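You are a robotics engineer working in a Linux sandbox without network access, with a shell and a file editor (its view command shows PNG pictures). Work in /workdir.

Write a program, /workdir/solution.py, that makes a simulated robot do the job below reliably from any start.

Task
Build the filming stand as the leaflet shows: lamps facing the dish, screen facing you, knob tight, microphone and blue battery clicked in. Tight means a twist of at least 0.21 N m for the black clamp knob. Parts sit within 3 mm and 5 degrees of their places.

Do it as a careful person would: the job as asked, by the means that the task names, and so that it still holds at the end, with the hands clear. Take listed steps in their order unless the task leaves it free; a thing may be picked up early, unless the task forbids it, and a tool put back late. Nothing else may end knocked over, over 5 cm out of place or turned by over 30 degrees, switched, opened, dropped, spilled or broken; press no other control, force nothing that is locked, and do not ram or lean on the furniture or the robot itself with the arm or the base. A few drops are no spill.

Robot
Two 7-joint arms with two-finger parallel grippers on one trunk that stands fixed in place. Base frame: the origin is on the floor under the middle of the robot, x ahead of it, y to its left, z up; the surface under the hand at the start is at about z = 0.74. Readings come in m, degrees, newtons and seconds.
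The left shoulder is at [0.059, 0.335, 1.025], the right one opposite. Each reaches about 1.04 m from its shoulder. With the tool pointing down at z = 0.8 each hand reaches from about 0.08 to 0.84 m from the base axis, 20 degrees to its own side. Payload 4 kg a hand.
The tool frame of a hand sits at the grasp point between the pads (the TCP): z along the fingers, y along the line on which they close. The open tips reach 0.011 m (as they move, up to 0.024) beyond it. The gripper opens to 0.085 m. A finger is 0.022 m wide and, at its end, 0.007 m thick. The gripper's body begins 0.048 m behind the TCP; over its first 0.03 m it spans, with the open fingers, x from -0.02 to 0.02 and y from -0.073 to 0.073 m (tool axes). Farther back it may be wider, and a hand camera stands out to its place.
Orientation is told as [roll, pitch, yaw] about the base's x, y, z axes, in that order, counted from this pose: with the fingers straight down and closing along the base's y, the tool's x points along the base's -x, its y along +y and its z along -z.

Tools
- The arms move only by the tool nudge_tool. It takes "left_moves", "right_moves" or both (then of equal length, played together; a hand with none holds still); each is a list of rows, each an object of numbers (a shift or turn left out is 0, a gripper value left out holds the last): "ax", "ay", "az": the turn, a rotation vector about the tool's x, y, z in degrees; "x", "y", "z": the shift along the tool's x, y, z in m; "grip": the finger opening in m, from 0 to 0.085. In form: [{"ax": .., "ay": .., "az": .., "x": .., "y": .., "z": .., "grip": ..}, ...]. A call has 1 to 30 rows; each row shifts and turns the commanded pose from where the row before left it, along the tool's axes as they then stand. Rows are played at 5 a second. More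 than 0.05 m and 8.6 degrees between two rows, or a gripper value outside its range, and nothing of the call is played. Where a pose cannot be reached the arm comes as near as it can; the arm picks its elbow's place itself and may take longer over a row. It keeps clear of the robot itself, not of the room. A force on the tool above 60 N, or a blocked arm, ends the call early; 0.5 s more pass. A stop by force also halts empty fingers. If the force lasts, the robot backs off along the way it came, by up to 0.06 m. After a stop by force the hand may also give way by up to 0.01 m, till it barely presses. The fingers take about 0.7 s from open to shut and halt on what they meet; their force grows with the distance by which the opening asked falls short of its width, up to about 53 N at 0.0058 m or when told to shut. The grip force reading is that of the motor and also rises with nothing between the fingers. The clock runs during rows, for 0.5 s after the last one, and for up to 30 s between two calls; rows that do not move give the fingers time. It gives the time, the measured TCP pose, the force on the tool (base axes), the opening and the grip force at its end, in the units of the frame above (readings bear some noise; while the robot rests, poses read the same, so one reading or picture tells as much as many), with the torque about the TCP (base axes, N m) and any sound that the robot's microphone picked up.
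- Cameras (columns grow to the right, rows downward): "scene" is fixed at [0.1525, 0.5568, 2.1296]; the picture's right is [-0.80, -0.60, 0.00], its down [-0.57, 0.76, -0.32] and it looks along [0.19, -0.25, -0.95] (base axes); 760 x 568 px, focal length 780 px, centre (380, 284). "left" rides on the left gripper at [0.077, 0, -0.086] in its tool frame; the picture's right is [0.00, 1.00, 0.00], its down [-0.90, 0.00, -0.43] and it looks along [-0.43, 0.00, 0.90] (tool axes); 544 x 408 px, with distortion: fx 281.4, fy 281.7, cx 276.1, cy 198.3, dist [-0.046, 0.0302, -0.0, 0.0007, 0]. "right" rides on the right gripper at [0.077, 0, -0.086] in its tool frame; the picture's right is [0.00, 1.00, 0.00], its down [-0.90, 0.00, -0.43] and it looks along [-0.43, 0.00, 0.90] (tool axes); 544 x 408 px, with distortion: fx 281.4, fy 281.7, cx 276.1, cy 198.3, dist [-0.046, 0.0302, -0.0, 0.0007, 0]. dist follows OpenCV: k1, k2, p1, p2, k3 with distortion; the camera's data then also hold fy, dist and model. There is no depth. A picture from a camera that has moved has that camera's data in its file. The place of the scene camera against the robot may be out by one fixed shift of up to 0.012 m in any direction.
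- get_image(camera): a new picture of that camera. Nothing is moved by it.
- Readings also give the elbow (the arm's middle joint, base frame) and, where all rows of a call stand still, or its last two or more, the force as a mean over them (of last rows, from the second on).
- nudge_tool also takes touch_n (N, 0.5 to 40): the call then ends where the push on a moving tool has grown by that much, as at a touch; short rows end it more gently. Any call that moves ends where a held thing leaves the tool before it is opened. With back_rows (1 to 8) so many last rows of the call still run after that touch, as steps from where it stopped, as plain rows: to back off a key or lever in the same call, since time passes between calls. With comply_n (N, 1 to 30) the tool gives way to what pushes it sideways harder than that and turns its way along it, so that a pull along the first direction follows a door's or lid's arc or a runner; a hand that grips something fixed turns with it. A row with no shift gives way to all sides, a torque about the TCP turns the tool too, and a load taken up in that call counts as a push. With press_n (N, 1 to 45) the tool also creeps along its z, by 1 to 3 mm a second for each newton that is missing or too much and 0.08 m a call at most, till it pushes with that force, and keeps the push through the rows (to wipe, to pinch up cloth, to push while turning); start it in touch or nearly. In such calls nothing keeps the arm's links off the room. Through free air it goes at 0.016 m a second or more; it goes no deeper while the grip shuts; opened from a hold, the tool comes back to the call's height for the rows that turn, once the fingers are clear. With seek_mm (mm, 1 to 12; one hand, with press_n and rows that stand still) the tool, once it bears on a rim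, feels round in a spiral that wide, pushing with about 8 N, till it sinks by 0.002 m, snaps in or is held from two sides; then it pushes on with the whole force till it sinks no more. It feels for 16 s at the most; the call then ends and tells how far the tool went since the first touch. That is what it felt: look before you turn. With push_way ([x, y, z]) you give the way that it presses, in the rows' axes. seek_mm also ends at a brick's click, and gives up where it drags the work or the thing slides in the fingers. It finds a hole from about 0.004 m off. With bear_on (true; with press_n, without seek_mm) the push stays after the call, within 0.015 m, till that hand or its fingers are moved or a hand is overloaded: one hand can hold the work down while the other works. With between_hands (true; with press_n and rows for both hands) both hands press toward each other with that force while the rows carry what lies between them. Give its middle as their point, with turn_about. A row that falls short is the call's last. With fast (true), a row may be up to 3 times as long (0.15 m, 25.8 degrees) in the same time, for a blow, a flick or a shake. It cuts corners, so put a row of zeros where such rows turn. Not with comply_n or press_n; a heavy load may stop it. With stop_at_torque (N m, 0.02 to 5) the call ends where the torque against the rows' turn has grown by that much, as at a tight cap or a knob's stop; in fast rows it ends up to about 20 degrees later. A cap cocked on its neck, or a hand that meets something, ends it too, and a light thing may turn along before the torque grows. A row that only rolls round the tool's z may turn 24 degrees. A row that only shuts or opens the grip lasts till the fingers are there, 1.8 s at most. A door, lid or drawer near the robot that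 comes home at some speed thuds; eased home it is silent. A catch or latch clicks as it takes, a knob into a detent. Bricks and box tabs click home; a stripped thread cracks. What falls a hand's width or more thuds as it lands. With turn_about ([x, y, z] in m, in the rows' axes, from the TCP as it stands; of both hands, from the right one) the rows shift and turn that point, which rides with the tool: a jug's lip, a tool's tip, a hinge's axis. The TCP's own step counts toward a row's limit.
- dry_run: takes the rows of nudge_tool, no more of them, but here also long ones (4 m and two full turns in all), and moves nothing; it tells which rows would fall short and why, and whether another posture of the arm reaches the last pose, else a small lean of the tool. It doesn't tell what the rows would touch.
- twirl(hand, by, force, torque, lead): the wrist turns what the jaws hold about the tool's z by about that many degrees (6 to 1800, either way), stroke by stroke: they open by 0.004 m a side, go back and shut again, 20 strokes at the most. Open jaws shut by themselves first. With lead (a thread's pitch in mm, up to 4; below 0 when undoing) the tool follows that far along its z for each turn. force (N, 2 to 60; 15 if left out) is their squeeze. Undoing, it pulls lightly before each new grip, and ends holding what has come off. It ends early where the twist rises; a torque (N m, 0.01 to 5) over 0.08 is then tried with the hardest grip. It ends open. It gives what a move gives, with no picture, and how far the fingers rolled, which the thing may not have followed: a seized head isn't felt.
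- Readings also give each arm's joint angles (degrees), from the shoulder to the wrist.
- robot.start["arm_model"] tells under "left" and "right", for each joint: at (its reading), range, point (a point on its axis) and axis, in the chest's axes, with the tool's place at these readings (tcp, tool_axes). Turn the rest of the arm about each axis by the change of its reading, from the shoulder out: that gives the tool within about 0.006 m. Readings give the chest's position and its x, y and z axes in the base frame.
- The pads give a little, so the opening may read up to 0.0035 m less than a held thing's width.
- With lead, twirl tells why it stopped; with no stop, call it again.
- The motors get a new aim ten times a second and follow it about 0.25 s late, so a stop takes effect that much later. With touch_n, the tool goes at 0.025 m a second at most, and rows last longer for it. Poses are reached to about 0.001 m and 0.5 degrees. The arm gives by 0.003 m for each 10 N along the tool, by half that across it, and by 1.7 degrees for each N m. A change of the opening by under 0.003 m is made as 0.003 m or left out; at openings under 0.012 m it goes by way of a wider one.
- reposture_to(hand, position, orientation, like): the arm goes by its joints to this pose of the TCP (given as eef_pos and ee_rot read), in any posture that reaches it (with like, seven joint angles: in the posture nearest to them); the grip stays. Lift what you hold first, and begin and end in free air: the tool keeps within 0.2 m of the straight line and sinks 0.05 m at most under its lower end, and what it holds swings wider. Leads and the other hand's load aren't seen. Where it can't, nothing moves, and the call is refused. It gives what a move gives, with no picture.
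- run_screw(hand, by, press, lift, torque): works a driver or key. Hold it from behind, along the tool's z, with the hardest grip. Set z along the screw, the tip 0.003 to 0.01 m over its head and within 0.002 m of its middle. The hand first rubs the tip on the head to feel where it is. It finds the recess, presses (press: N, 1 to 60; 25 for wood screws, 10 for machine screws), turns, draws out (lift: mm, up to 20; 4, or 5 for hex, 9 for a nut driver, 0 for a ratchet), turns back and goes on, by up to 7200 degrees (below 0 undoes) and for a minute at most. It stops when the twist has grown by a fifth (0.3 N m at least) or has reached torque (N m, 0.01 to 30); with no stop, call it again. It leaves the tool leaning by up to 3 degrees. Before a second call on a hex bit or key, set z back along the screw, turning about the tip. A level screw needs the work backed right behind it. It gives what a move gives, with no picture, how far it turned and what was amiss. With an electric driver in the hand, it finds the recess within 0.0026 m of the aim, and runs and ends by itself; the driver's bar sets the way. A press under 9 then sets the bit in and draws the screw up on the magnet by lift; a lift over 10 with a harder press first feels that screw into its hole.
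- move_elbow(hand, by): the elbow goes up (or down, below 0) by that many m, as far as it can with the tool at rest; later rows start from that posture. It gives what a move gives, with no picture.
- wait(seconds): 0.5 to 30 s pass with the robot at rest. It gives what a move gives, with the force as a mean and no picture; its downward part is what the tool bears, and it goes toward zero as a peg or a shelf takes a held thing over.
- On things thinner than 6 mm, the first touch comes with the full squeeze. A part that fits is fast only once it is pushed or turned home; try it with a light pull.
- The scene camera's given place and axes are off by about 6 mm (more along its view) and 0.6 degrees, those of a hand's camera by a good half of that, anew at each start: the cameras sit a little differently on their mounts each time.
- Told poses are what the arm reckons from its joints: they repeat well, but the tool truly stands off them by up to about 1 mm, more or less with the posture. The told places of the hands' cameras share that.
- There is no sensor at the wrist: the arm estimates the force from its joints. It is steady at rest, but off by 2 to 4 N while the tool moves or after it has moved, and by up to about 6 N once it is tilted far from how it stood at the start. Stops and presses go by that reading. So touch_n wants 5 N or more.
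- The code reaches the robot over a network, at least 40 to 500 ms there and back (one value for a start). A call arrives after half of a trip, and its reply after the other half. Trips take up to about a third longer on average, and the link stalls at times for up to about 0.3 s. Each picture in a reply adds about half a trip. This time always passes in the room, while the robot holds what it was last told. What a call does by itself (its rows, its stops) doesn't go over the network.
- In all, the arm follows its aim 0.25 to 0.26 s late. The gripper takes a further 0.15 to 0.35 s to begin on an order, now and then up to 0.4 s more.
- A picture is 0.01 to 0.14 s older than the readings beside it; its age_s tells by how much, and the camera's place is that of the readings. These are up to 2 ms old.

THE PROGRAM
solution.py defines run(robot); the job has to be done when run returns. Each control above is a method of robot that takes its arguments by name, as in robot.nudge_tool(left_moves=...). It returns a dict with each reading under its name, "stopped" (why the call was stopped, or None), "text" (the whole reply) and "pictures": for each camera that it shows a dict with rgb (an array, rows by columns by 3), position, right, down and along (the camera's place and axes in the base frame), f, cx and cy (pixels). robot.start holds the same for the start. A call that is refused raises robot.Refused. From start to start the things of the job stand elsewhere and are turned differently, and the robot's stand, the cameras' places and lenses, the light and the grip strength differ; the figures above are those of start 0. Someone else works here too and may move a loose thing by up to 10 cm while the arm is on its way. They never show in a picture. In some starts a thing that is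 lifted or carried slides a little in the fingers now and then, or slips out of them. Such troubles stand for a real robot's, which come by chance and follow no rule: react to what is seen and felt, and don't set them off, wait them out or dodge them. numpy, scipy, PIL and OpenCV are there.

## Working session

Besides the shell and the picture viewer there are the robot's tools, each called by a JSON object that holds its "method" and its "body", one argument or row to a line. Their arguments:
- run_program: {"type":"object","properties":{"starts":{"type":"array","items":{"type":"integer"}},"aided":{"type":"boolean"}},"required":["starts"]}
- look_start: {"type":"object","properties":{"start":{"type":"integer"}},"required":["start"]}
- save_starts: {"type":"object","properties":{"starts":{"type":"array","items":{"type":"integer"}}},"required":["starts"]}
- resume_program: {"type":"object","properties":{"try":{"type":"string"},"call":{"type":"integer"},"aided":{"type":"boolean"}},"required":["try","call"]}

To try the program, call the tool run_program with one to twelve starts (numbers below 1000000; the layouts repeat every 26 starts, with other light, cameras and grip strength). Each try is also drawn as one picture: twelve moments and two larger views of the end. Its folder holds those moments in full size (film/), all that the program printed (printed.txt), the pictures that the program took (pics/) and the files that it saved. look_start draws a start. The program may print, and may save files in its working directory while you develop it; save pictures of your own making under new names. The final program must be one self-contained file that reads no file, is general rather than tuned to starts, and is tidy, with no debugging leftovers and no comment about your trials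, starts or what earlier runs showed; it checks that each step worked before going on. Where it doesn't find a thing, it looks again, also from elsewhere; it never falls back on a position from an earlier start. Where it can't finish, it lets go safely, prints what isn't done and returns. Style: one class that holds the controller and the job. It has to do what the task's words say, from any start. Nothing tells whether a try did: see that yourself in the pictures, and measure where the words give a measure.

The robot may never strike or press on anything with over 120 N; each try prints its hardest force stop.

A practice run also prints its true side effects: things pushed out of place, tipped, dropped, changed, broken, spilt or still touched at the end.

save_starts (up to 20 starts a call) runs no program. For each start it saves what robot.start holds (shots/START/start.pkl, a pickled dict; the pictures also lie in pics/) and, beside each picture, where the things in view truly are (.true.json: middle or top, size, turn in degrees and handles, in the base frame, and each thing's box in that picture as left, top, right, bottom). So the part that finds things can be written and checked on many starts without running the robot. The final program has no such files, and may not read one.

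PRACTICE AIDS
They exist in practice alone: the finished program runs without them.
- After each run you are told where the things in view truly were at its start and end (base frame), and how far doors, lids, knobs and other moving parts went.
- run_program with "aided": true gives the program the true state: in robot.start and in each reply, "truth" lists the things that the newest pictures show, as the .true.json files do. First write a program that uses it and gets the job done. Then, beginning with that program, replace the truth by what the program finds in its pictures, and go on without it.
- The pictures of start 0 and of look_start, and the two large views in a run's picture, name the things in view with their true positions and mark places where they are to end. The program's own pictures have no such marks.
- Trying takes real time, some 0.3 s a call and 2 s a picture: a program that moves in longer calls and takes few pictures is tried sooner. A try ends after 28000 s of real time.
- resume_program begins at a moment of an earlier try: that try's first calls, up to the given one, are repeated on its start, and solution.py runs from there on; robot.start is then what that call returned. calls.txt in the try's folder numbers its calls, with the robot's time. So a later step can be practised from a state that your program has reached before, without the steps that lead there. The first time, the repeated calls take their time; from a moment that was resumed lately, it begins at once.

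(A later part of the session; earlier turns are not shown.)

View /workdir/tmp/m1.png

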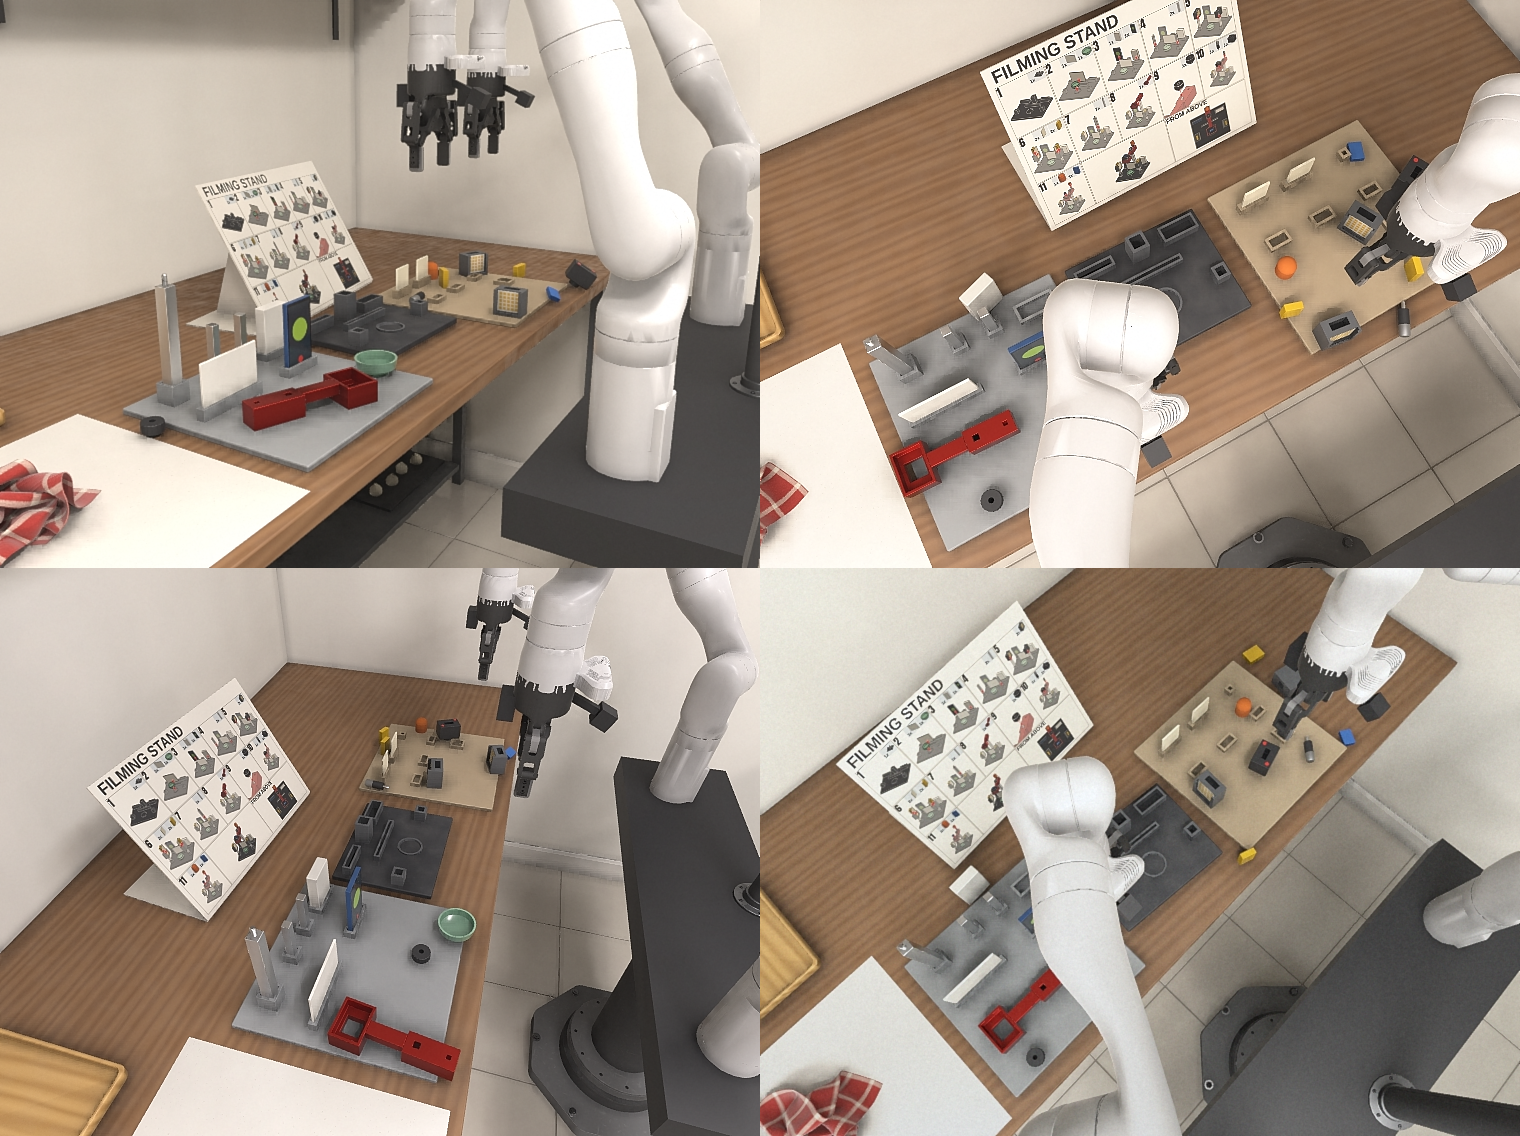

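```bash
cd /workdir; cat > tmp/summ.py <<'E'
import json, collections, pickle
D=collections.defaultdict(list)
for s in range(30):
    seen={}
    for c in ['scene','left','right']:
        for t in json.load(open(f'shots/{s}/pics/000_{c}.true.json'))['things']:
            seen[(t['name'],tuple(t['centre']))]=t
    for k in sorted(seen):
        D[k[0]].append((s,seen[k]))
for n in D:
    print(n, set(tuple(t['size']) for s,t in D[n]))
    if n in('lamp stalk','white reflector card','blue monitor','lamp diffuser'):
        print('  tilts',set(t['tilt'] for s,t in D[n])); continue
    print('  '+' | '.join(f"{s}:{int(t['centre'][0]*1000)},{int(t['centre'][1]*1000)},{int(t['centre'][2]*1000)} y{int(t['yaw'])}"+(f" T{t['tilt']}" if t['tilt'] else '') for s,t in D[n] if s<26 or n=='camera stand base'))
E
python3 tmp/summ.py
```

```text
blue monitor {(0.06, 0.009, 0.115)}
  tilts {0}
camera stand base {(0.244, 0.2, 0.065)}
  0:539,179,772 y-85 | 1:433,77,772 y7 | 2:534,136,772 y-92 | 3:668,80,772 y-90 | 4:472,0,772 y2 | 5:572,72,772 y-92 | 6:682,36,772 y-90 | 7:647,43,772 y-90 | 8:567,-20,772 y-95 | 9:699,78,772 y2 | 10:505,-7,772 y171 | 11:536,81,772 y-87 | 12:550,32,772 y-88 | 13:595,62,772 y172 | 14:592,133,772 y-173 | 15:499,91,772 y-174 | 16:477,117,772 y-4 | 17:589,43,772 y9 | 18:618,32,772 y-92 | 19:562,94,772 y179 | 20:580,133,772 y-89 | 21:512,24,772 y-92 | 22:474,74,772 y164 | 23:668,-20,772 y-90 | 24:584,131,772 y-95 | 25:618,80,772 y-90 | 26:539,179,772 y-85 | 27:433,77,772 y7 | 28:534,136,772 y-92 | 29:668,80,772 y-90
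grey lamp head {(0.056, 0.036, 0.05)}
  0:419,-46,775 y-97 | 0:561,-84,775 y-90 | 1:330,-170,775 y-5 | 1:364,-230,775 y162 | 2:432,-364,771 y-34 T12 | 2:665,-221,771 y160 T12 | 3:449,-292,770 y-118 T12 | 3:552,-104,775 y-128 | 4:404,-221,775 y32 | 4:451,-518,770 y-11 T20 | 5:396,-127,775 y-179 | 5:582,-364,775 y-118 | 6:479,-174,775 y-97 | 6:616,-314,775 y-154 | 7:477,-307,775 y107 | 7:614,-207,775 y101 | 8:562,-205,775 y176 | 8:615,-528,758 y-13 T90 | 9:536,-106,775 y-5 | 9:620,-201,775 y-114 | 10:552,-278,775 y-19 | 10:724,-290,771 y35 T12 | 11:353,-96,775 y-180 | 11:592,-388,775 y-54 | 12:355,-99,765 y-116 | 12:725,-389,758 y-74 T90 | 13:526,-101,775 y-18 | 13:547,-298,775 y83 | 14:465,-362,771 y132 T11 | 14:520,-124,775 y-91 | 15:507,-108,775 y-12 | 15:710,-243,770 y50 T10 | 16:356,-103,775 y-13 | 16:361,-251,775 y30 | 17:399,-342,770 y-59 T12 | 17:466,-199,775 y128 | 18:413,-101,771 y-43 T13 | 18:772,-466,758 y-112 T90 | 19:408,-70,772 y-10 T16 | 19:537,-77,775 y-133 | 20:487,-113,775 y2 | 20:765,-130,773 y138 T15 | 21:406,-155,775 y-33 | 21:585,-462,771 y-144 T12 | 22:342,-116,775 y-46 | 22:366,-384,775 y42 | 23:456,-410,771 y-170 T13 | 23:532,-186,775 y28 | 24:414,-35,773 y161 T16 | 24:476,-156,775 y57 | 25:395,-336,765 y-84 | 25:427,-259,775 y-16
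lamp diffuser {(0.048, 0.004, 0.062)}
  tilts {0}
lamp stalk {(0.014, 0.014, 0.09)}
  tilts {0}
orange windshield {(0.032, 0.032, 0.036)}
  0:494,-280,768 y-95 | 1:504,-410,762 y34 T19 | 2:396,-91,768 y22 | 3:565,-455,759 y-169 T144 | 4:434,-378,768 y104 | 5:651,-288,768 y170 | 6:610,-166,768 y-60 | 7:695,-438,768 y19 | 8:641,-403,768 y-107 | 9:647,-121,768 y-84 | 10:622,-493,768 y72 | 11:397,-244,768 y-112 | 12:575,-482,756 y16 T90 | 13:623,-257,768 y85 | 14:553,-207,768 y144 | 15:393,-354,768 y-96 | 16:420,-360,758 y82 | 17:726,-337,768 y10 | 18:443,-198,768 y-165 | 19:679,-367,768 y48 | 20:486,-39,768 y-53 | 21:671,-482,755 y-12 T90 | 22:548,-232,768 y-131 | 23:461,-150,758 y127 | 24:509,-313,768 y16 | 25:577,-81,768 y74
red boom {(0.066, 0.185, 0.032)}
  0:450,584,766 y-11 | 1:437,429,766 y-175 | 2:393,523,766 y-61 | 3:582,437,766 y-14 | 4:667,486,756 y-88 | 5:466,420,766 y-23 | 6:598,424,766 y178 | 7:542,467,766 y83 | 8:514,323,766 y179 | 9:534,455,766 y151 | 10:473,323,766 y-180 | 11:456,412,766 y6 | 12:492,359,766 y-7 | 13:567,435,766 y-163 | 14:477,473,766 y-94 | 15:493,520,764 y-169 T5 | 16:414,444,766 y179 | 17:471,461,766 y-128 | 18:502,462,766 y154 | 19:518,434,766 y176 | 20:539,431,766 y9 | 21:473,373,766 y-180 | 22:458,357,766 y-176 | 23:567,322,766 y178 | 24:523,473,766 y-180 | 25:520,418,766 y-180
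small black camera {(0.056, 0.04, 0.047)}
  0:302,-2,766 y-9 T33 | 1:442,-183,773 y171 | 2:331,-105,773 y-5 | 3:615,-449,760 y156 T90 | 4:613,-485,773 y-93 | 5:352,-415,766 y-158 T33 | 6:643,-438,773 y116 | 7:617,-415,774 y-155 T1 | 8:528,-333,773 y-75 | 9:577,-441,760 y20 T90 | 10:430,-307,773 y-147 | 11:513,-270,774 y-83 T3 | 12:492,-284,773 y124 | 13:498,-387,773 y-39 | 14:463,-63,773 y-88 | 15:367,-154,773 y-118 | 16:529,-330,773 y111 | 17:602,-156,774 y108 T2 | 18:585,-500,760 y157 T90 | 19:766,-386,764 y-149 T2 | 20:570,-107,773 y-106 | 21:541,-234,774 y-59 T2 | 22:590,-377,773 y140 | 23:867,-311,760 y90 T90 | 24:695,-317,773 y-158 | 25:636,-198,774 y18 T2
small tasting dish {(0.066, 0.066, 0.026)}
  0:326,380,763 y42 | 1:347,257,763 y82 | 2:342,271,760 y-114 T26 | 3:487,265,763 y-64 | 4:509,181,763 y-3 | 5:458,259,763 y65 | 6:587,213,763 y-3 | 7:490,232,763 y-94 | 8:424,214,763 y165 | 9:512,270,763 y-174 | 10:423,190,763 y-90 | 11:350,251,763 y163 | 12:373,168,759 y24 T22 | 13:573,248,763 y9 | 14:406,316,759 y13 T20 | 15:475,325,763 y16 | 16:449,292,763 y-19 | 17:440,250,763 y1 | 18:439,187,763 y162 | 19:516,285,763 y16 | 20:415,334,760 y-150 T28 | 21:386,232,763 y-171 | 22:345,269,763 y-123 | 23:500,138,763 y98 | 24:473,340,763 y-90 | 25:442,253,763 y161
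square column {(0.02, 0.02, 0.186)}
  0:598,595,843 y-90 | 1:601,493,843 y-94 | 2:598,545,843 y-90 | 3:748,495,843 y-90 | 4:648,395,843 y-90 | 5:648,495,843 y-90 | 6:748,445,843 y-90 | 7:748,445,843 y-90 | 8:690,394,843 y-91 | 9:793,473,843 y-95 | 10:648,395,843 y-90 | 11:598,495,843 y-90 | 12:648,445,843 y-90 | 13:745,485,843 y-87 | 14:686,542,843 y-88 | 15:653,484,843 y-91 | 16:590,513,843 y-91 | 17:698,445,843 y-90 | 18:698,445,843 y-90 | 19:698,494,843 y-94 | 20:698,545,843 y-90 | 21:648,445,843 y-90 | 22:598,495,843 y-90 | 23:745,389,843 y-92 | 24:698,545,843 y-90 | 25:695,492,843 y-90
white power bank {(0.056, 0.02, 0.085)}
  0:468,447,792 y-9 | 1:681,346,750 y89 T90 | 2:659,484,782 y83 | 3:802,561,782 y-31 | 4:648,175,792 y-90 | 5:648,275,792 y-90 | 6:789,294,792 y-70 | 7:748,225,792 y-90 | 8:751,259,782 y94 | 9:650,273,792 y-113 | 10:498,178,792 y0 | 11:504,242,792 y13 | 12:473,221,792 y86 | 13:708,336,792 y89 | 14:529,298,792 y-87 | 15:756,436,750 y71 T90 | 16:587,293,792 y-91 | 17:698,225,792 y-90 | 18:808,299,750 y-95 T90 | 19:734,433,792 y84 | 20:762,389,782 y-86 | 21:754,290,750 y-127 T90 | 22:598,275,792 y-90 | 23:837,360,755 y-48 T90 | 24:741,598,792 y56 | 25:662,302,792 y-97
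white reflector card {(0.11, 0.004, 0.08)}
  tilts {0}
yellow lamp battery {(0.03, 0.012, 0.04)}
  0:455,-187,770 y-116 | 0:567,-165,770 y-153 | 1:479,-48,746 y1 T90 | 1:620,-193,770 y-105 | 2:355,-27,770 y117 | 2:627,-125,770 y122 | 3:487,-185,770 y-149 | 3:783,-408,760 y-58 | 4:407,-292,770 y119 | 4:683,-340,770 y-163 | 5:496,-428,755 y-95 T90 | 5:592,-237,770 y-44 | 6:507,-346,770 y-20 | 6:543,-132,770 y74 | 7:762,-301,770 y78 | 7:779,-349,770 y69 | 8:417,-155,760 y71 | 8:720,-533,746 y170 T90 | 9:564,-210,770 y-50 | 9:676,-51,746 y-1 T90 | 10:444,-477,770 y57 | 10:468,-190,770 y-17 | 11:431,-406,770 y117 | 11:539,-167,770 y-125 | 12:397,-227,770 y-38 | 12:588,-200,770 y104 | 13:482,-175,770 y49 | 13:640,-380,770 y-52 | 14:456,-180,770 y-13 | 14:779,-65,746 y92 T90 | 15:375,-242,770 y-145 | 15:397,-408,760 y154 | 16:340,-42,770 y-161 | 16:351,-317,770 y101 | 17:489,-454,770 y-171 | 17:543,-139,770 y91 | 18:450,-280,770 y98 | 18:471,-355,770 y67 | 19:467,-193,770 y-128 | 19:483,-240,770 y-70 | 20:452,-185,770 y-180 | 20:651,-378,746 y17 T90 | 21:424,-276,770 y-43 | 21:734,-214,746 y118 T90 | 22:472,-171,770 y-116 | 22:638,-122,770 y-165 | 23:476,-524,755 y159 T90 | 23:628,-209,770 y180 | 24:451,-283,770 y171 | 24:734,-106,770 y-141 | 25:511,-167,770 y-79 | 25:729,-125,770 y64
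```

```bash
cd /workdir; cat > solution.py <<'E'
import numpy as np, time, pickle
from scipy.spatial.transform import Rotation as Rot
R0=np.diag([-1.,1,-1])
def rpy(r,p,y): return Rot.from_euler('xyz',[r,p,y],degrees=True).as_matrix()@R0
class C:
    def __init__(s,robot):
        s.r=robot; s.last=robot.start
    def pose(s,h):
        return np.array(s.last[h+'_eef_pos']), rpy(*s.last[h+'_ee_rot'])
    def move(s,h,p,R,grip=None,**kw):
        p0,Ra=s.pose(h)
        rv=Rot.from_matrix(Ra.T@R).as_rotvec()
        n=int(max(1,np.ceil(np.linalg.norm(p-p0)/0.045),np.ceil(np.degrees(np.linalg.norm(rv))/8)))
        rows=[];Rc=Ra
        for i in range(n):
            d=Rc.T@((np.array(p)-p0)/n); a=np.degrees(rv/n)
            row=dict(x=d[0],y=d[1],z=d[2],ax=a[0],ay=a[1],az=a[2])
            if grip is not None: row['grip']=grip
            rows.append({k:float(v) for k,v in row.items()}); Rc=Rc@Rot.from_rotvec(rv/n).as_matrix()
        t=time.time()
        s.last=s.r.nudge_tool(**{h+'_moves':rows},**kw)
        q,Q=s.pose(h)
        print('move',h,np.round(p,4),'err',np.round(q-p,4),np.round(np.degrees(Rot.from_matrix(Q@R.T).as_rotvec()),2),s.last['stopped'],list(s.last.get('pictures',{})),'clock',s.last['clock'],'real',round(time.time()-t,2))
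def run(robot):
    c=C(robot)
    print(robot.start.keys())
    print(robot.start['truth'])
    print([a for a in dir(robot) if not a.startswith('_')])
    c.move('left',np.array([0.5,0.2,1.05]),rpy(0,-30,0))
    print(c.last['text']); print(c.last.keys())
    t=time.time(); r=robot.get_image(camera='left'); print(time.time()-t, r.keys(), r['text'])
    c.move('left',np.array([0.6,0.2,1.0]),rpy(0,-35,0))
    r=robot.get_image(camera='left')
    r=robot.get_image(camera='scene')
E
```

```text
(no output)
```

{"method": "run_program", "body": {
  "starts": [0],
  "aided": true
}}

```text
start 0: the program ran to its end; ended at 5 s after 5 calls; force stops 0; side effects: none; picture: runs/003_start0/film.png
truly, at the start (base frame, m): camera stand base middle [0.539, 0.179, 0.772], turned -85.0 degrees; small tasting dish middle [0.326, 0.38, 0.763], turned 42.0 degrees; white reflector card middle [0.518, 0.565, 0.79], turned -90.0 degrees; blue monitor middle [0.518, 0.41, 0.807], turned -90.0 degrees; white power bank middle [0.468, 0.447, 0.792], turned -9.0 degrees; square column middle [0.598, 0.595, 0.843], turned -90.0 degrees; red boom middle [0.45, 0.584, 0.766], turned -11.0 degrees; small black camera middle [0.302, -0.002, 0.766], turned -9.0 degrees; orange windshield middle [0.494, -0.28, 0.768], turned -95.0 degrees; lamp stalk middle [0.598, 0.51, 0.795], turned -90.0 degrees; grey lamp head middle [0.561, -0.084, 0.775], turned -90.0 degrees; yellow lamp battery middle [0.567, -0.165, 0.77], turned -153.0 degrees; lamp diffuser middle [0.603, -0.034, 0.781], turned -91.0 degrees; lamp stalk middle [0.598, 0.45, 0.795], turned -90.0 degrees; grey lamp head middle [0.419, -0.046, 0.775], turned -97.0 degrees; yellow lamp battery middle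 [0.455, -0.187, 0.77], turned -116.0 degrees
truly, at the end (base frame, m): camera stand base middle [0.539, 0.179, 0.772], turned -85.0 degrees; small tasting dish middle [0.326, 0.38, 0.763], turned 42.0 degrees; white reflector card middle [0.518, 0.565, 0.79], turned -90.0 degrees; blue monitor middle [0.518, 0.41, 0.807], turned -90.0 degrees; white power bank middle [0.468, 0.447, 0.792], turned -9.0 degrees; square column middle [0.598, 0.595, 0.843], turned -90.0 degrees; red boom middle [0.45, 0.584, 0.766], turned -11.0 degrees; small black camera middle [0.302, -0.002, 0.766], turned -9.0 degrees; orange windshield middle [0.494, -0.28, 0.768], turned -95.0 degrees; lamp stalk middle [0.598, 0.51, 0.795], turned -90.0 degrees; grey lamp head middle [0.561, -0.084, 0.775], turned -90.0 degrees; yellow lamp battery middle [0.567, -0.165, 0.77], turned -153.0 degrees; lamp diffuser middle [0.603, -0.034, 0.781], turned -91.0 degrees; lamp stalk middle [0.598, 0.45, 0.795], turned -90.0 degrees; grey lamp head middle [0.419, -0.046, 0.775], turned -97.0 degrees; yellow lamp battery middle [0.455, -0.187, 0.77], turned -116.0 degrees
, {'name': 'lamp stalk', 'centre': [0.598, 0.51, 0.795], 'size': [0.014, 0.014, 0.09], 'yaw': -90.0, 'tilt': 0, 'foot_top_z': [0.75, 0.84]}, {'name': 'grey lamp head', 'centre': [0.561, -0.084, 0.775], 'size': [0.056, 0.036, 0.05], 'yaw': -90.0, 'tilt': 0, 'foot_top_z': [0.75, 0.8]}, {'name': 'yellow lamp battery', 'centre': [0.567, -0.165, 0.77], 'size': [0.03, 0.012, 0.04], 'yaw': -153.0, 'tilt': 0, 'foot_top_z': [0.75, 0.79]}, {'name': 'lamp diffuser', 'centre': [0.603, -0.034, 0.781], 'size': [0.048, 0.004, 0.062], 'yaw': -91.0, 'tilt': 0, 'foot_top_z': [0.75, 0.812]}, {'name': 'lamp stalk', 'centre': [0.598, 0.45, 0.795], 'size':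 [0.014, 0.014, 0.09], 'yaw': -90.0, 'tilt': 0, 'foot_top_z': [0.75, 0.84]}, {'name': 'grey lamp head', 'centre': [0.419, -0.046, 0.775], 'size': [0.056, 0.036, 0.05], 'yaw': -97.0, 'tilt': 0, 'foot_top_z': [0.75, 0.8]}, {'name': 'yellow lamp battery', 'centre': [0.455, -0.187, 0.77], 'size': [0.03, 0.012, 0.04], 'yaw': -116.0, 'tilt': 0, 'foot_top_z': [0.75, 0.79]}]
['Refused', 'start']
move left [0.5  0.2  1.05] err [-0.0002 -0.0002  0.0004] [ 0.  -0.1  0. ] None [] clock 1.5 real 1.21
clock: 1.5
left_eef_pos: [0.4998, 0.1998, 1.0504]
left_ee_rot: [0.0, -30.1, 0.0]
left_wrist_force: [-2.0, 2.4, 1.6]
left_wrist_torque: [-0.31, -0.25, -0.37]
left_width: 0.0853
left_grasp_force: 0.0
left_joint angles: [-3.6, 4.9, -30.0, 109.5, 23.3, 41.0, 140.0]
left_elbow: [0.0919, 0.3379, 1.4441]
right_eef_pos: [0.45, -0.0946, 1.0655]
right_ee_rot: [0.0, 0.0, 0.0]
right_wrist_force: [2.1, -0.3, 0.5]
right_wrist_torque: [0.04, 0.3, 0.01]
right_width: 0.0853
right_grasp_force: 0.1
right_joint angles: [15.4, 22.0, -23.7, 77.5, 8.7, 82.4, 141.3]
right_elbow: [0.211, -0.295, 1.4159]
left joints allow a turn about the tool's z of: [40.0, -320.0]
chest position: [0.0001, 0.0, 1.025]
chest axes: [[1.0, 0.0, 0.0], [0.0, 1.0, 0.0], [0.0, 0.0, 1.0]]
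dict_keys(['stopped', 'text', 'clock', 'left_eef_pos', 'left_ee_rot', 'left_wrist_force', 'left_wrist_torque', 'left_width', 'left_grasp_force', 'left_joint angles', 'left_elbow', 'right_eef_pos', 'right_ee_rot', 'right_wrist_force', 'right_wrist_torque', 'right_width', 'right_grasp_force', 'right_joint angles', 'right_elbow', "left joints allow a turn about the tool's z of", 'chest position', 'chest axes', 'truth', 'pictures'])
0.9540088176727295 dict_keys(['stopped', 'text', 'taken', 'truth', 'pictures']) taken
move left [0.6 0.2 1. ] err [ 0.0006  0.0001 -0.001 ] [0.  0.4 0. ] None [] clock 3.5 real 0.99
```

```bash
cd /workdir; ls -R runs; cat runs/003_start0/calls.txt; head -c 600 runs/003_start0/printed.txt
```

```text
runs:
003_start0

runs/003_start0:
calls.txt
film
film.png
pics
printed.txt
solution.py

runs/003_start0/film:
00_0s.png
01_0s.png
02_0s.png
03_5s.png
04_5s.png
05_5s.png
06_5s.png
07_5s.png
08_5s.png
09_5s.png
10_5s.png
11_5s.png

runs/003_start0/pics:
000_left.json
000_left.png
000_right.json
000_right.png
000_scene.json
000_scene.png
002_left.json
002_left.png
004_left.json
004_left.png
005_scene.json
005_scene.png
1 1.5 s nudge_tool
2 1.9 s get_image
3 3.5 s nudge_tool
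4 3.9 s get_image
5 4.5 s get_image
dict_keys(['stopped', 'text', 'clock', 'left_eef_pos', 'left_ee_rot', 'left_wrist_force', 'left_wrist_torque', 'left_width', 'left_grasp_force', 'left_joint angles', 'left_elbow', 'right_eef_pos', 'right_ee_rot', 'right_wrist_force', 'right_wrist_torque', 'right_width', 'right_grasp_force', 'right_joint angles', 'right_elbow', 'chest position', 'chest axes', 'truth', 'pictures', 'arm_model'])
[{'name': 'camera stand base', 'centre': [0.539, 0.179, 0.772], 'size': [0.244, 0.2, 0.065], 'yaw': -85.0, 'tilt': 0, 'foot_top_z': [0.74, 0.805]}, {'name': 'small tasting dish', 'centre': [0.326, 0.38, 0
```

View /workdir/runs/003_start0/pics/004_left.png

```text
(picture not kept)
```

View /workdir/runs/003_start0/film.png

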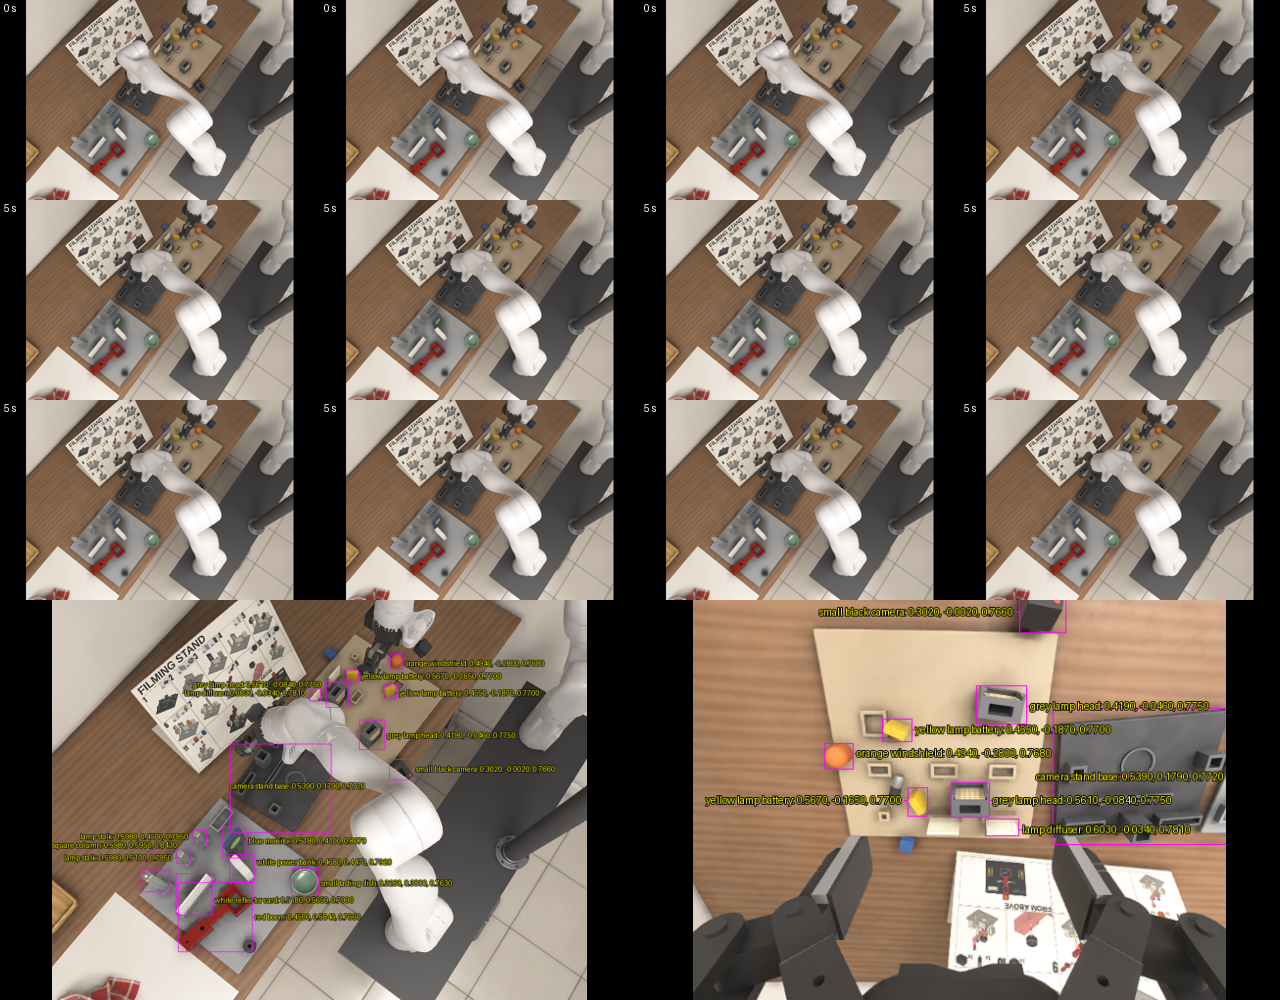

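```bash
cd /workdir; cat > util.py <<'E'
import numpy as np, json, cv2
from PIL import Image
def load(path):
    path=path.replace('.png','')
    c=json.load(open(path+'.json'))
    for k in('position','right','down','along'): c[k]=np.array(c[k])
    c['rgb']=np.array(Image.open(path+'.png').convert('RGB'))
    return c
def K(c): return np.array([[c['f'],0,c['cx']],[0,c.get('fy',c['f']),c['cy']],[0,0,1.]])
def ray(c,uv):
    uv=np.array(uv,float).reshape(-1,1,2)
    n=cv2.undistortPoints(uv,K(c),np.array(c.get('dist',[0]*5),float)).reshape(-1,2)
    d=n[:,:1]*c['right']+n[:,1:]*c['down']+c['along']
    return d/np.linalg.norm(d,axis=1,keepdims=True)
def proj(c,P):
    P=np.array(P,float).reshape(-1,3)-c['position']
    z=P@c['along'];x=P@c['right']/z;y=P@c['down']/z
    k1,k2,p1,p2,k3=c.get('dist',[0]*5)
    r=x*x+y*y;g=1+k1*r+k2*r*r+k3*r**3
    xd=x*g+2*p1*x*y+p2*(r+2*x*x);yd=y*g+p1*(r+2*y*y)+2*p2*x*y
    return np.stack([c['f']*xd+c['cx'],c.get('fy',c['f'])*yd+c['cy']],1)
def tri(obs):
    A=np.zeros((3,3));b=np.zeros(3)
    for c,uv in obs:
        d=ray(c,uv)[0];M=np.eye(3)-np.outer(d,d);A+=M;b+=M@c['position']
    return np.linalg.solve(A,b)
def onz(c,uv,z):
    d=ray(c,uv);return c['position']+d*((z-c['position'][2])/d[:,2])[:,None]
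E
python3 -c "
from util import *
a=load('runs/003_start0/pics/004_left');s=load('runs/003_start0/pics/000_scene')
print(tri([(a,(364,101)),(s,(209,246))]))
print(tri([(a,(7,66)),(s,(361,116))]))
print(tri([(a,(350,337)),(s,(113,129))]))
"
```

```text
[0.74289949 0.31585712 0.73067108]
[ 0.65904409 -0.0613792   0.7810783 ]
[0.8888708  0.29795374 1.0011392 ]
```

```bash
cd /workdir; python3 -c "
from util import *
a=load('runs/003_start0/pics/004_left');s=load('runs/003_start0/pics/000_scene')
print(onz(a,[(364,101),(7,66)],0.742))
print(onz(s,[(209,246),(361,116)],0.742))
print(a['position'],a['along'])
"
```

```text
[[ 0.73465078  0.31076     0.742     ]
 [ 0.68520881 -0.10340865  0.742     ]]
[[ 0.73678953  0.31876455  0.742     ]
 [ 0.67473949 -0.07884536  0.742     ]]
[0.488  0.1988 1.0254] [ 0.8682  0.0009 -0.4962]
```

```bash
cd /workdir; cat > base_explore.py <<'E'
import numpy as np, time, pickle
from scipy.spatial.transform import Rotation as Rot
R0=np.diag([-1.,1,-1])
def rpy(r,p,y): return Rot.from_euler('xyz',[r,p,y],degrees=True).as_matrix()@R0
CAMP=np.array([0.077,0,-0.086])
class C:
    def __init__(s,robot):
        s.r=robot; s.last=robot.start
    def pose(s,h):
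        return np.array(s.last[h+'_eef_pos']), rpy(*s.last[h+'_ee_rot'])
    def move(s,h,p,R,grip=None,**kw):
        p=np.array(p,float)
        p0,Ra=s.pose(h)
        rv=Rot.from_matrix(Ra.T@R).as_rotvec()
        n=int(max(1,np.ceil(np.linalg.norm(p-p0)/0.045),np.ceil(np.degrees(np.linalg.norm(rv))/8)))
        rows=[];Rc=Ra
        for i in range(n):
            d=Rc.T@((np.array(p)-p0)/n); a=np.degrees(rv/n)
            row=dict(x=d[0],y=d[1],z=d[2],ax=a[0],ay=a[1],az=a[2])
            if grip is not None: row['grip']=grip
            rows.append({k:float(v) for k,v in row.items()}); Rc=Rc@Rot.from_rotvec(rv/n).as_matrix()
        t=time.time()
        s.last=s.r.nudge_tool(**{h+'_moves':rows},**kw)
        q,Q=s.pose(h)
        print('move',h,np.round(p,4),'err',np.round(q-p,4),np.round(np.degrees(Rot.from_matrix(Q@R.T).as_rotvec()),2),s.last['stopped'],'clock',s.last['clock'],'real',round(time.time()-t,2))
    def look(s,h):
        return s.r.get_image(camera=h)
E
cat base_explore.py > solution.py; cat >> solution.py <<'E'
def run(robot):
    c=C(robot)
    c.move('right',[0.4,-0.4,1.05],rpy(0,0,0))
    bl=np.array([0.735,0.311,0.742]);br=np.array([0.685,-0.103,0.742])
    u=(br-bl)/np.linalg.norm(br-bl); back=np.array([-u[1],u[0],0]); v=back*0.5+np.array([0,0,0.866]); n=np.cross(v,u)
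    if n[0]<0:n=-n
    yaw=np.degrees(np.arctan2(back[1],back[0]))
    R=rpy(0,-62,yaw)
    c.move('left',[0.6,0.2,1.0],R)
    for vv in (0.22,0.135,0.05):
        if vv<0.1: R=rpy(0,-45,yaw)
        for uu in (0.05,0.13,0.21,0.29,0.37):
            tgt=bl+u*uu+v*vv
            d=R@np.array([-0.08,0,1.]); d/=np.linalg.norm(d)
            cam=tgt-d*0.122
            p=cam-R@CAMP
            tip=p+R[:,2]*0.012
            print('clear',(bl-tip)@n)
            c.move('left',p,R)
            c.look('left')
E
```

```text
(no output)
```

{"method": "run_program", "body": {
  "starts": [0]
}}

```text
start 0: the program ran to its end; ended at 46 s after 32 calls; force stops 0; side effects: none; picture: runs/004_start0/film.png
truly, at the start (base frame, m): camera stand base middle [0.539, 0.179, 0.772], turned -85.0 degrees; small tasting dish middle [0.326, 0.38, 0.763], turned 42.0 degrees; white reflector card middle [0.518, 0.565, 0.79], turned -90.0 degrees; blue monitor middle [0.518, 0.41, 0.807], turned -90.0 degrees; white power bank middle [0.468, 0.447, 0.792], turned -9.0 degrees; square column middle [0.598, 0.595, 0.843], turned -90.0 degrees; red boom middle [0.45, 0.584, 0.766], turned -11.0 degrees; small black camera middle [0.302, -0.002, 0.766], turned -9.0 degrees; orange windshield middle [0.494, -0.28, 0.768], turned -95.0 degrees; lamp stalk middle [0.598, 0.51, 0.795], turned -90.0 degrees; grey lamp head middle [0.561, -0.084, 0.775], turned -90.0 degrees; yellow lamp battery middle [0.567, -0.165, 0.77], turned -153.0 degrees; lamp diffuser middle [0.603, -0.034, 0.781], turned -91.0 degrees; lamp stalk middle [0.598, 0.45, 0.795], turned -90.0 degrees; grey lamp head middle [0.419, -0.046, 0.775], turned -97.0 degrees; yellow lamp battery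 middle [0.455, -0.187, 0.77], turned -116.0 degrees
truly, at the end (base frame, m): camera stand base middle [0.539, 0.179, 0.772], turned -85.0 degrees; small tasting dish middle [0.326, 0.38, 0.763], turned 42.0 degrees; white reflector card middle [0.518, 0.565, 0.79], turned -90.0 degrees; blue monitor middle [0.518, 0.41, 0.807], turned -90.0 degrees; white power bank middle [0.468, 0.447, 0.792], turned -9.0 degrees; square column middle [0.598, 0.595, 0.843], turned -90.0 degrees; red boom middle [0.45, 0.584, 0.766], turned -11.0 degrees; small black camera middle [0.302, -0.002, 0.766], turned -9.0 degrees; orange windshield middle [0.494, -0.28, 0.768], turned -95.0 degrees; lamp stalk middle [0.598, 0.51, 0.795], turned -90.0 degrees; grey lamp head middle [0.561, -0.084, 0.775], turned -90.0 degrees; yellow lamp battery middle [0.567, -0.165, 0.77], turned -153.0 degrees; lamp diffuser middle [0.603, -0.034, 0.781], turned -91.0 degrees; lamp stalk middle [0.598, 0.45, 0.795], turned -90.0 degrees; grey lamp head middle [0.419, -0.046, 0.775], turned -97.0 degrees; yellow lamp battery middle [0.455, -0.187, 0.77], turned -116.0 degrees
move right [ 0.4  -0.4   1.05] err [ 0.     -0.0004  0.0006] [0.1 0.  0. ] None clock 2.9 real 2.03
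move left [0.6 0.2 1. ] err [ 0.     -0.0003  0.0002] [0.29 0.06 0.02] None clock 8.5 real 3.71
clear 0.025945080139377158
move left [0.8383 0.2482 1.0086] err [0.0001 0.0007 0.0007] [-0.17 -0.28  0.02] None clock 10.6 real 1.71
clear 0.0259450801393772
move left [0.8288 0.1687 1.0086] err [-0.0002 -0.     -0.0005] [ 0.09 -0.01  0.06] None clock 12.7 real 1.3
clear 0.025945080139377213
move left [0.8192 0.0893 1.0086] err [-0.0004  0.001  -0.0001] [ 0.14 -0.02  0.25] None clock 14.6 real 1.14
clear 0.02594508013937724
move left [0.8096 0.0099 1.0086] err [ 0.0001 -0.0002  0.0015] [-0.25  0.33 -0.04] None clock 17.3 real 1.68
clear 0.025945080139377172
move left [ 0.8    -0.0695  1.0086] err [-0.0002 -0.0004 -0.0008] [ 0.09 -0.01 -0.44] None clock 19.3 real 1.16
clear 0.025945080139377148
move left [0.7962 0.2533 0.935 ] err [-0.0003 -0.0013  0.001 ] [-0.01 -0.1   0.09] None clock 23.0 real 2.58
clear 0.025945080139377078
move left [0.7866 0.1738 0.935 ] err [-0.0007  0.002  -0.0012] [-0.01 -0.1   0.09] None clock 25.6 real 1.49
clear 0.025945080139377203
move left [0.777  0.0944 0.935 ] err [ 0.0002 -0.0012  0.0003] [-0.01 -0.1   0.09] None clock 28.3 real 1.42
clear 0.02594508013937712
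move left [0.7674 0.015  0.935 ] err [-0.0006 -0.0001  0.0005] [-0.01 -0.1  -0.01] None clock 31.0 real 1.57
clear 0.025945080139377064
move left [ 0.7578 -0.0644  0.935 ] err [ 0.0008  0.0007 -0.0003] [-0.19  0.42  0.05] None clock 33.1 real 1.09
clear 0.005396669687689253
move left [0.776  0.2557 0.858 ] err [-0.0002 -0.0005  0.0013] [ 0.05 -0.21 -0.24] None clock 36.2 real 2.04
clear 0.005396669687689281
move left [0.7665 0.1763 0.858 ] err [ 0.0007 -0.0004 -0.0015] [-0.13  0.12  0.05] None clock 38.9 real 1.52
clear 0.005396669687689309
move left [0.7569 0.0968 0.858 ] err [-0.0001  0.0002  0.0005] [ 0.19 -0.22 -0.  ] None clock 41.5 real 1.85
clear 0.00539666968768933
move left [0.7473 0.0174 0.858 ] err [-0.0001  0.0002 -0.0003] [-0.11  0.31  0.15] None clock 43.4 real 1.16
clear 0.005396669687689253
move left [ 0.7377 -0.062   0.858 ] err [-0.0006  0.0003 -0.    ] [ 0.13 -0.12  0.13] None clock 45.5 real 1.22
```

```bash
cd /workdir; cat > tmp/leaf.py <<'E'
from util import *
import glob
fs=sorted(f for f in glob.glob('runs/004_start0/pics/*_left.png') if '000_' not in f)
bl=np.array([0.735,0.311,0.742]);br=np.array([0.685,-0.103,0.742])
u=(br-bl)/np.linalg.norm(br-bl); back=np.array([-u[1],u[0],0]); v=back*0.5+np.array([0,0,0.866])
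tiles=[]
for i,f in enumerate(fs):
    c=load(f); vv=(0.22,0.135,0.05)[i//5]; uu=(0.05,0.13,0.21,0.29,0.37)[i%5]
    a,b=np.meshgrid(np.linspace(-0.055,0.055,660),np.linspace(0.05,-0.055,630))
    P=bl+u*(uu+a[...,None])+v*(vv+b[...,None])
    q=proj(c,P.reshape(-1,3)).reshape(630,660,2).astype(np.float32)
    tiles.append(cv2.remap(c['rgb'],q[...,0],q[...,1],cv2.INTER_CUBIC))
for k in range(3):
    t=tiles[k*5:k*5+5]+[np.zeros_like(tiles[0])]
    Image.fromarray(np.vstack([np.hstack(t[:3]),np.hstack(t[3:])])).save(f'tmp/leaf{k}.png')
E
PYTHONPATH=. python3 tmp/leaf.py
```

```text
Traceback (most recent call last):
  File "/workdir/tmp/leaf.py", line 1, in <module>
    from util import *
  File "/workdir/util.py", line 1, in <module>
    import numpy as np, json, cv2
ModuleNotFoundError: No module named 'cv2'
```

View /workdir/tmp/leaf0.png

```text
The path /workdir/tmp/leaf0.png does not exist. Please provide a valid path.
```

View /workdir/tmp/leaf1.png

```text
The path /workdir/tmp/leaf1.png does not exist. Please provide a valid path.
```

View /workdir/tmp/leaf2.png

```text
The path /workdir/tmp/leaf2.png does not exist. Please provide a valid path.
```

```bash
cd /workdir; echo $PYTHONPATH; which python3 gcc cc g++; python3 -c "import sys; print(sys.path)"; PYTHONPATH=$PYTHONPATH:. python3 tmp/leaf.py
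```

```text
/bin/python3
which: no cc in (/usr/local/sbin:/usr/local/bin:/usr/sbin:/usr/bin:/sbin:/bin)
which: no g++ in (/usr/local/sbin:/usr/local/bin:/usr/sbin:/usr/bin:/sbin:/bin)
```

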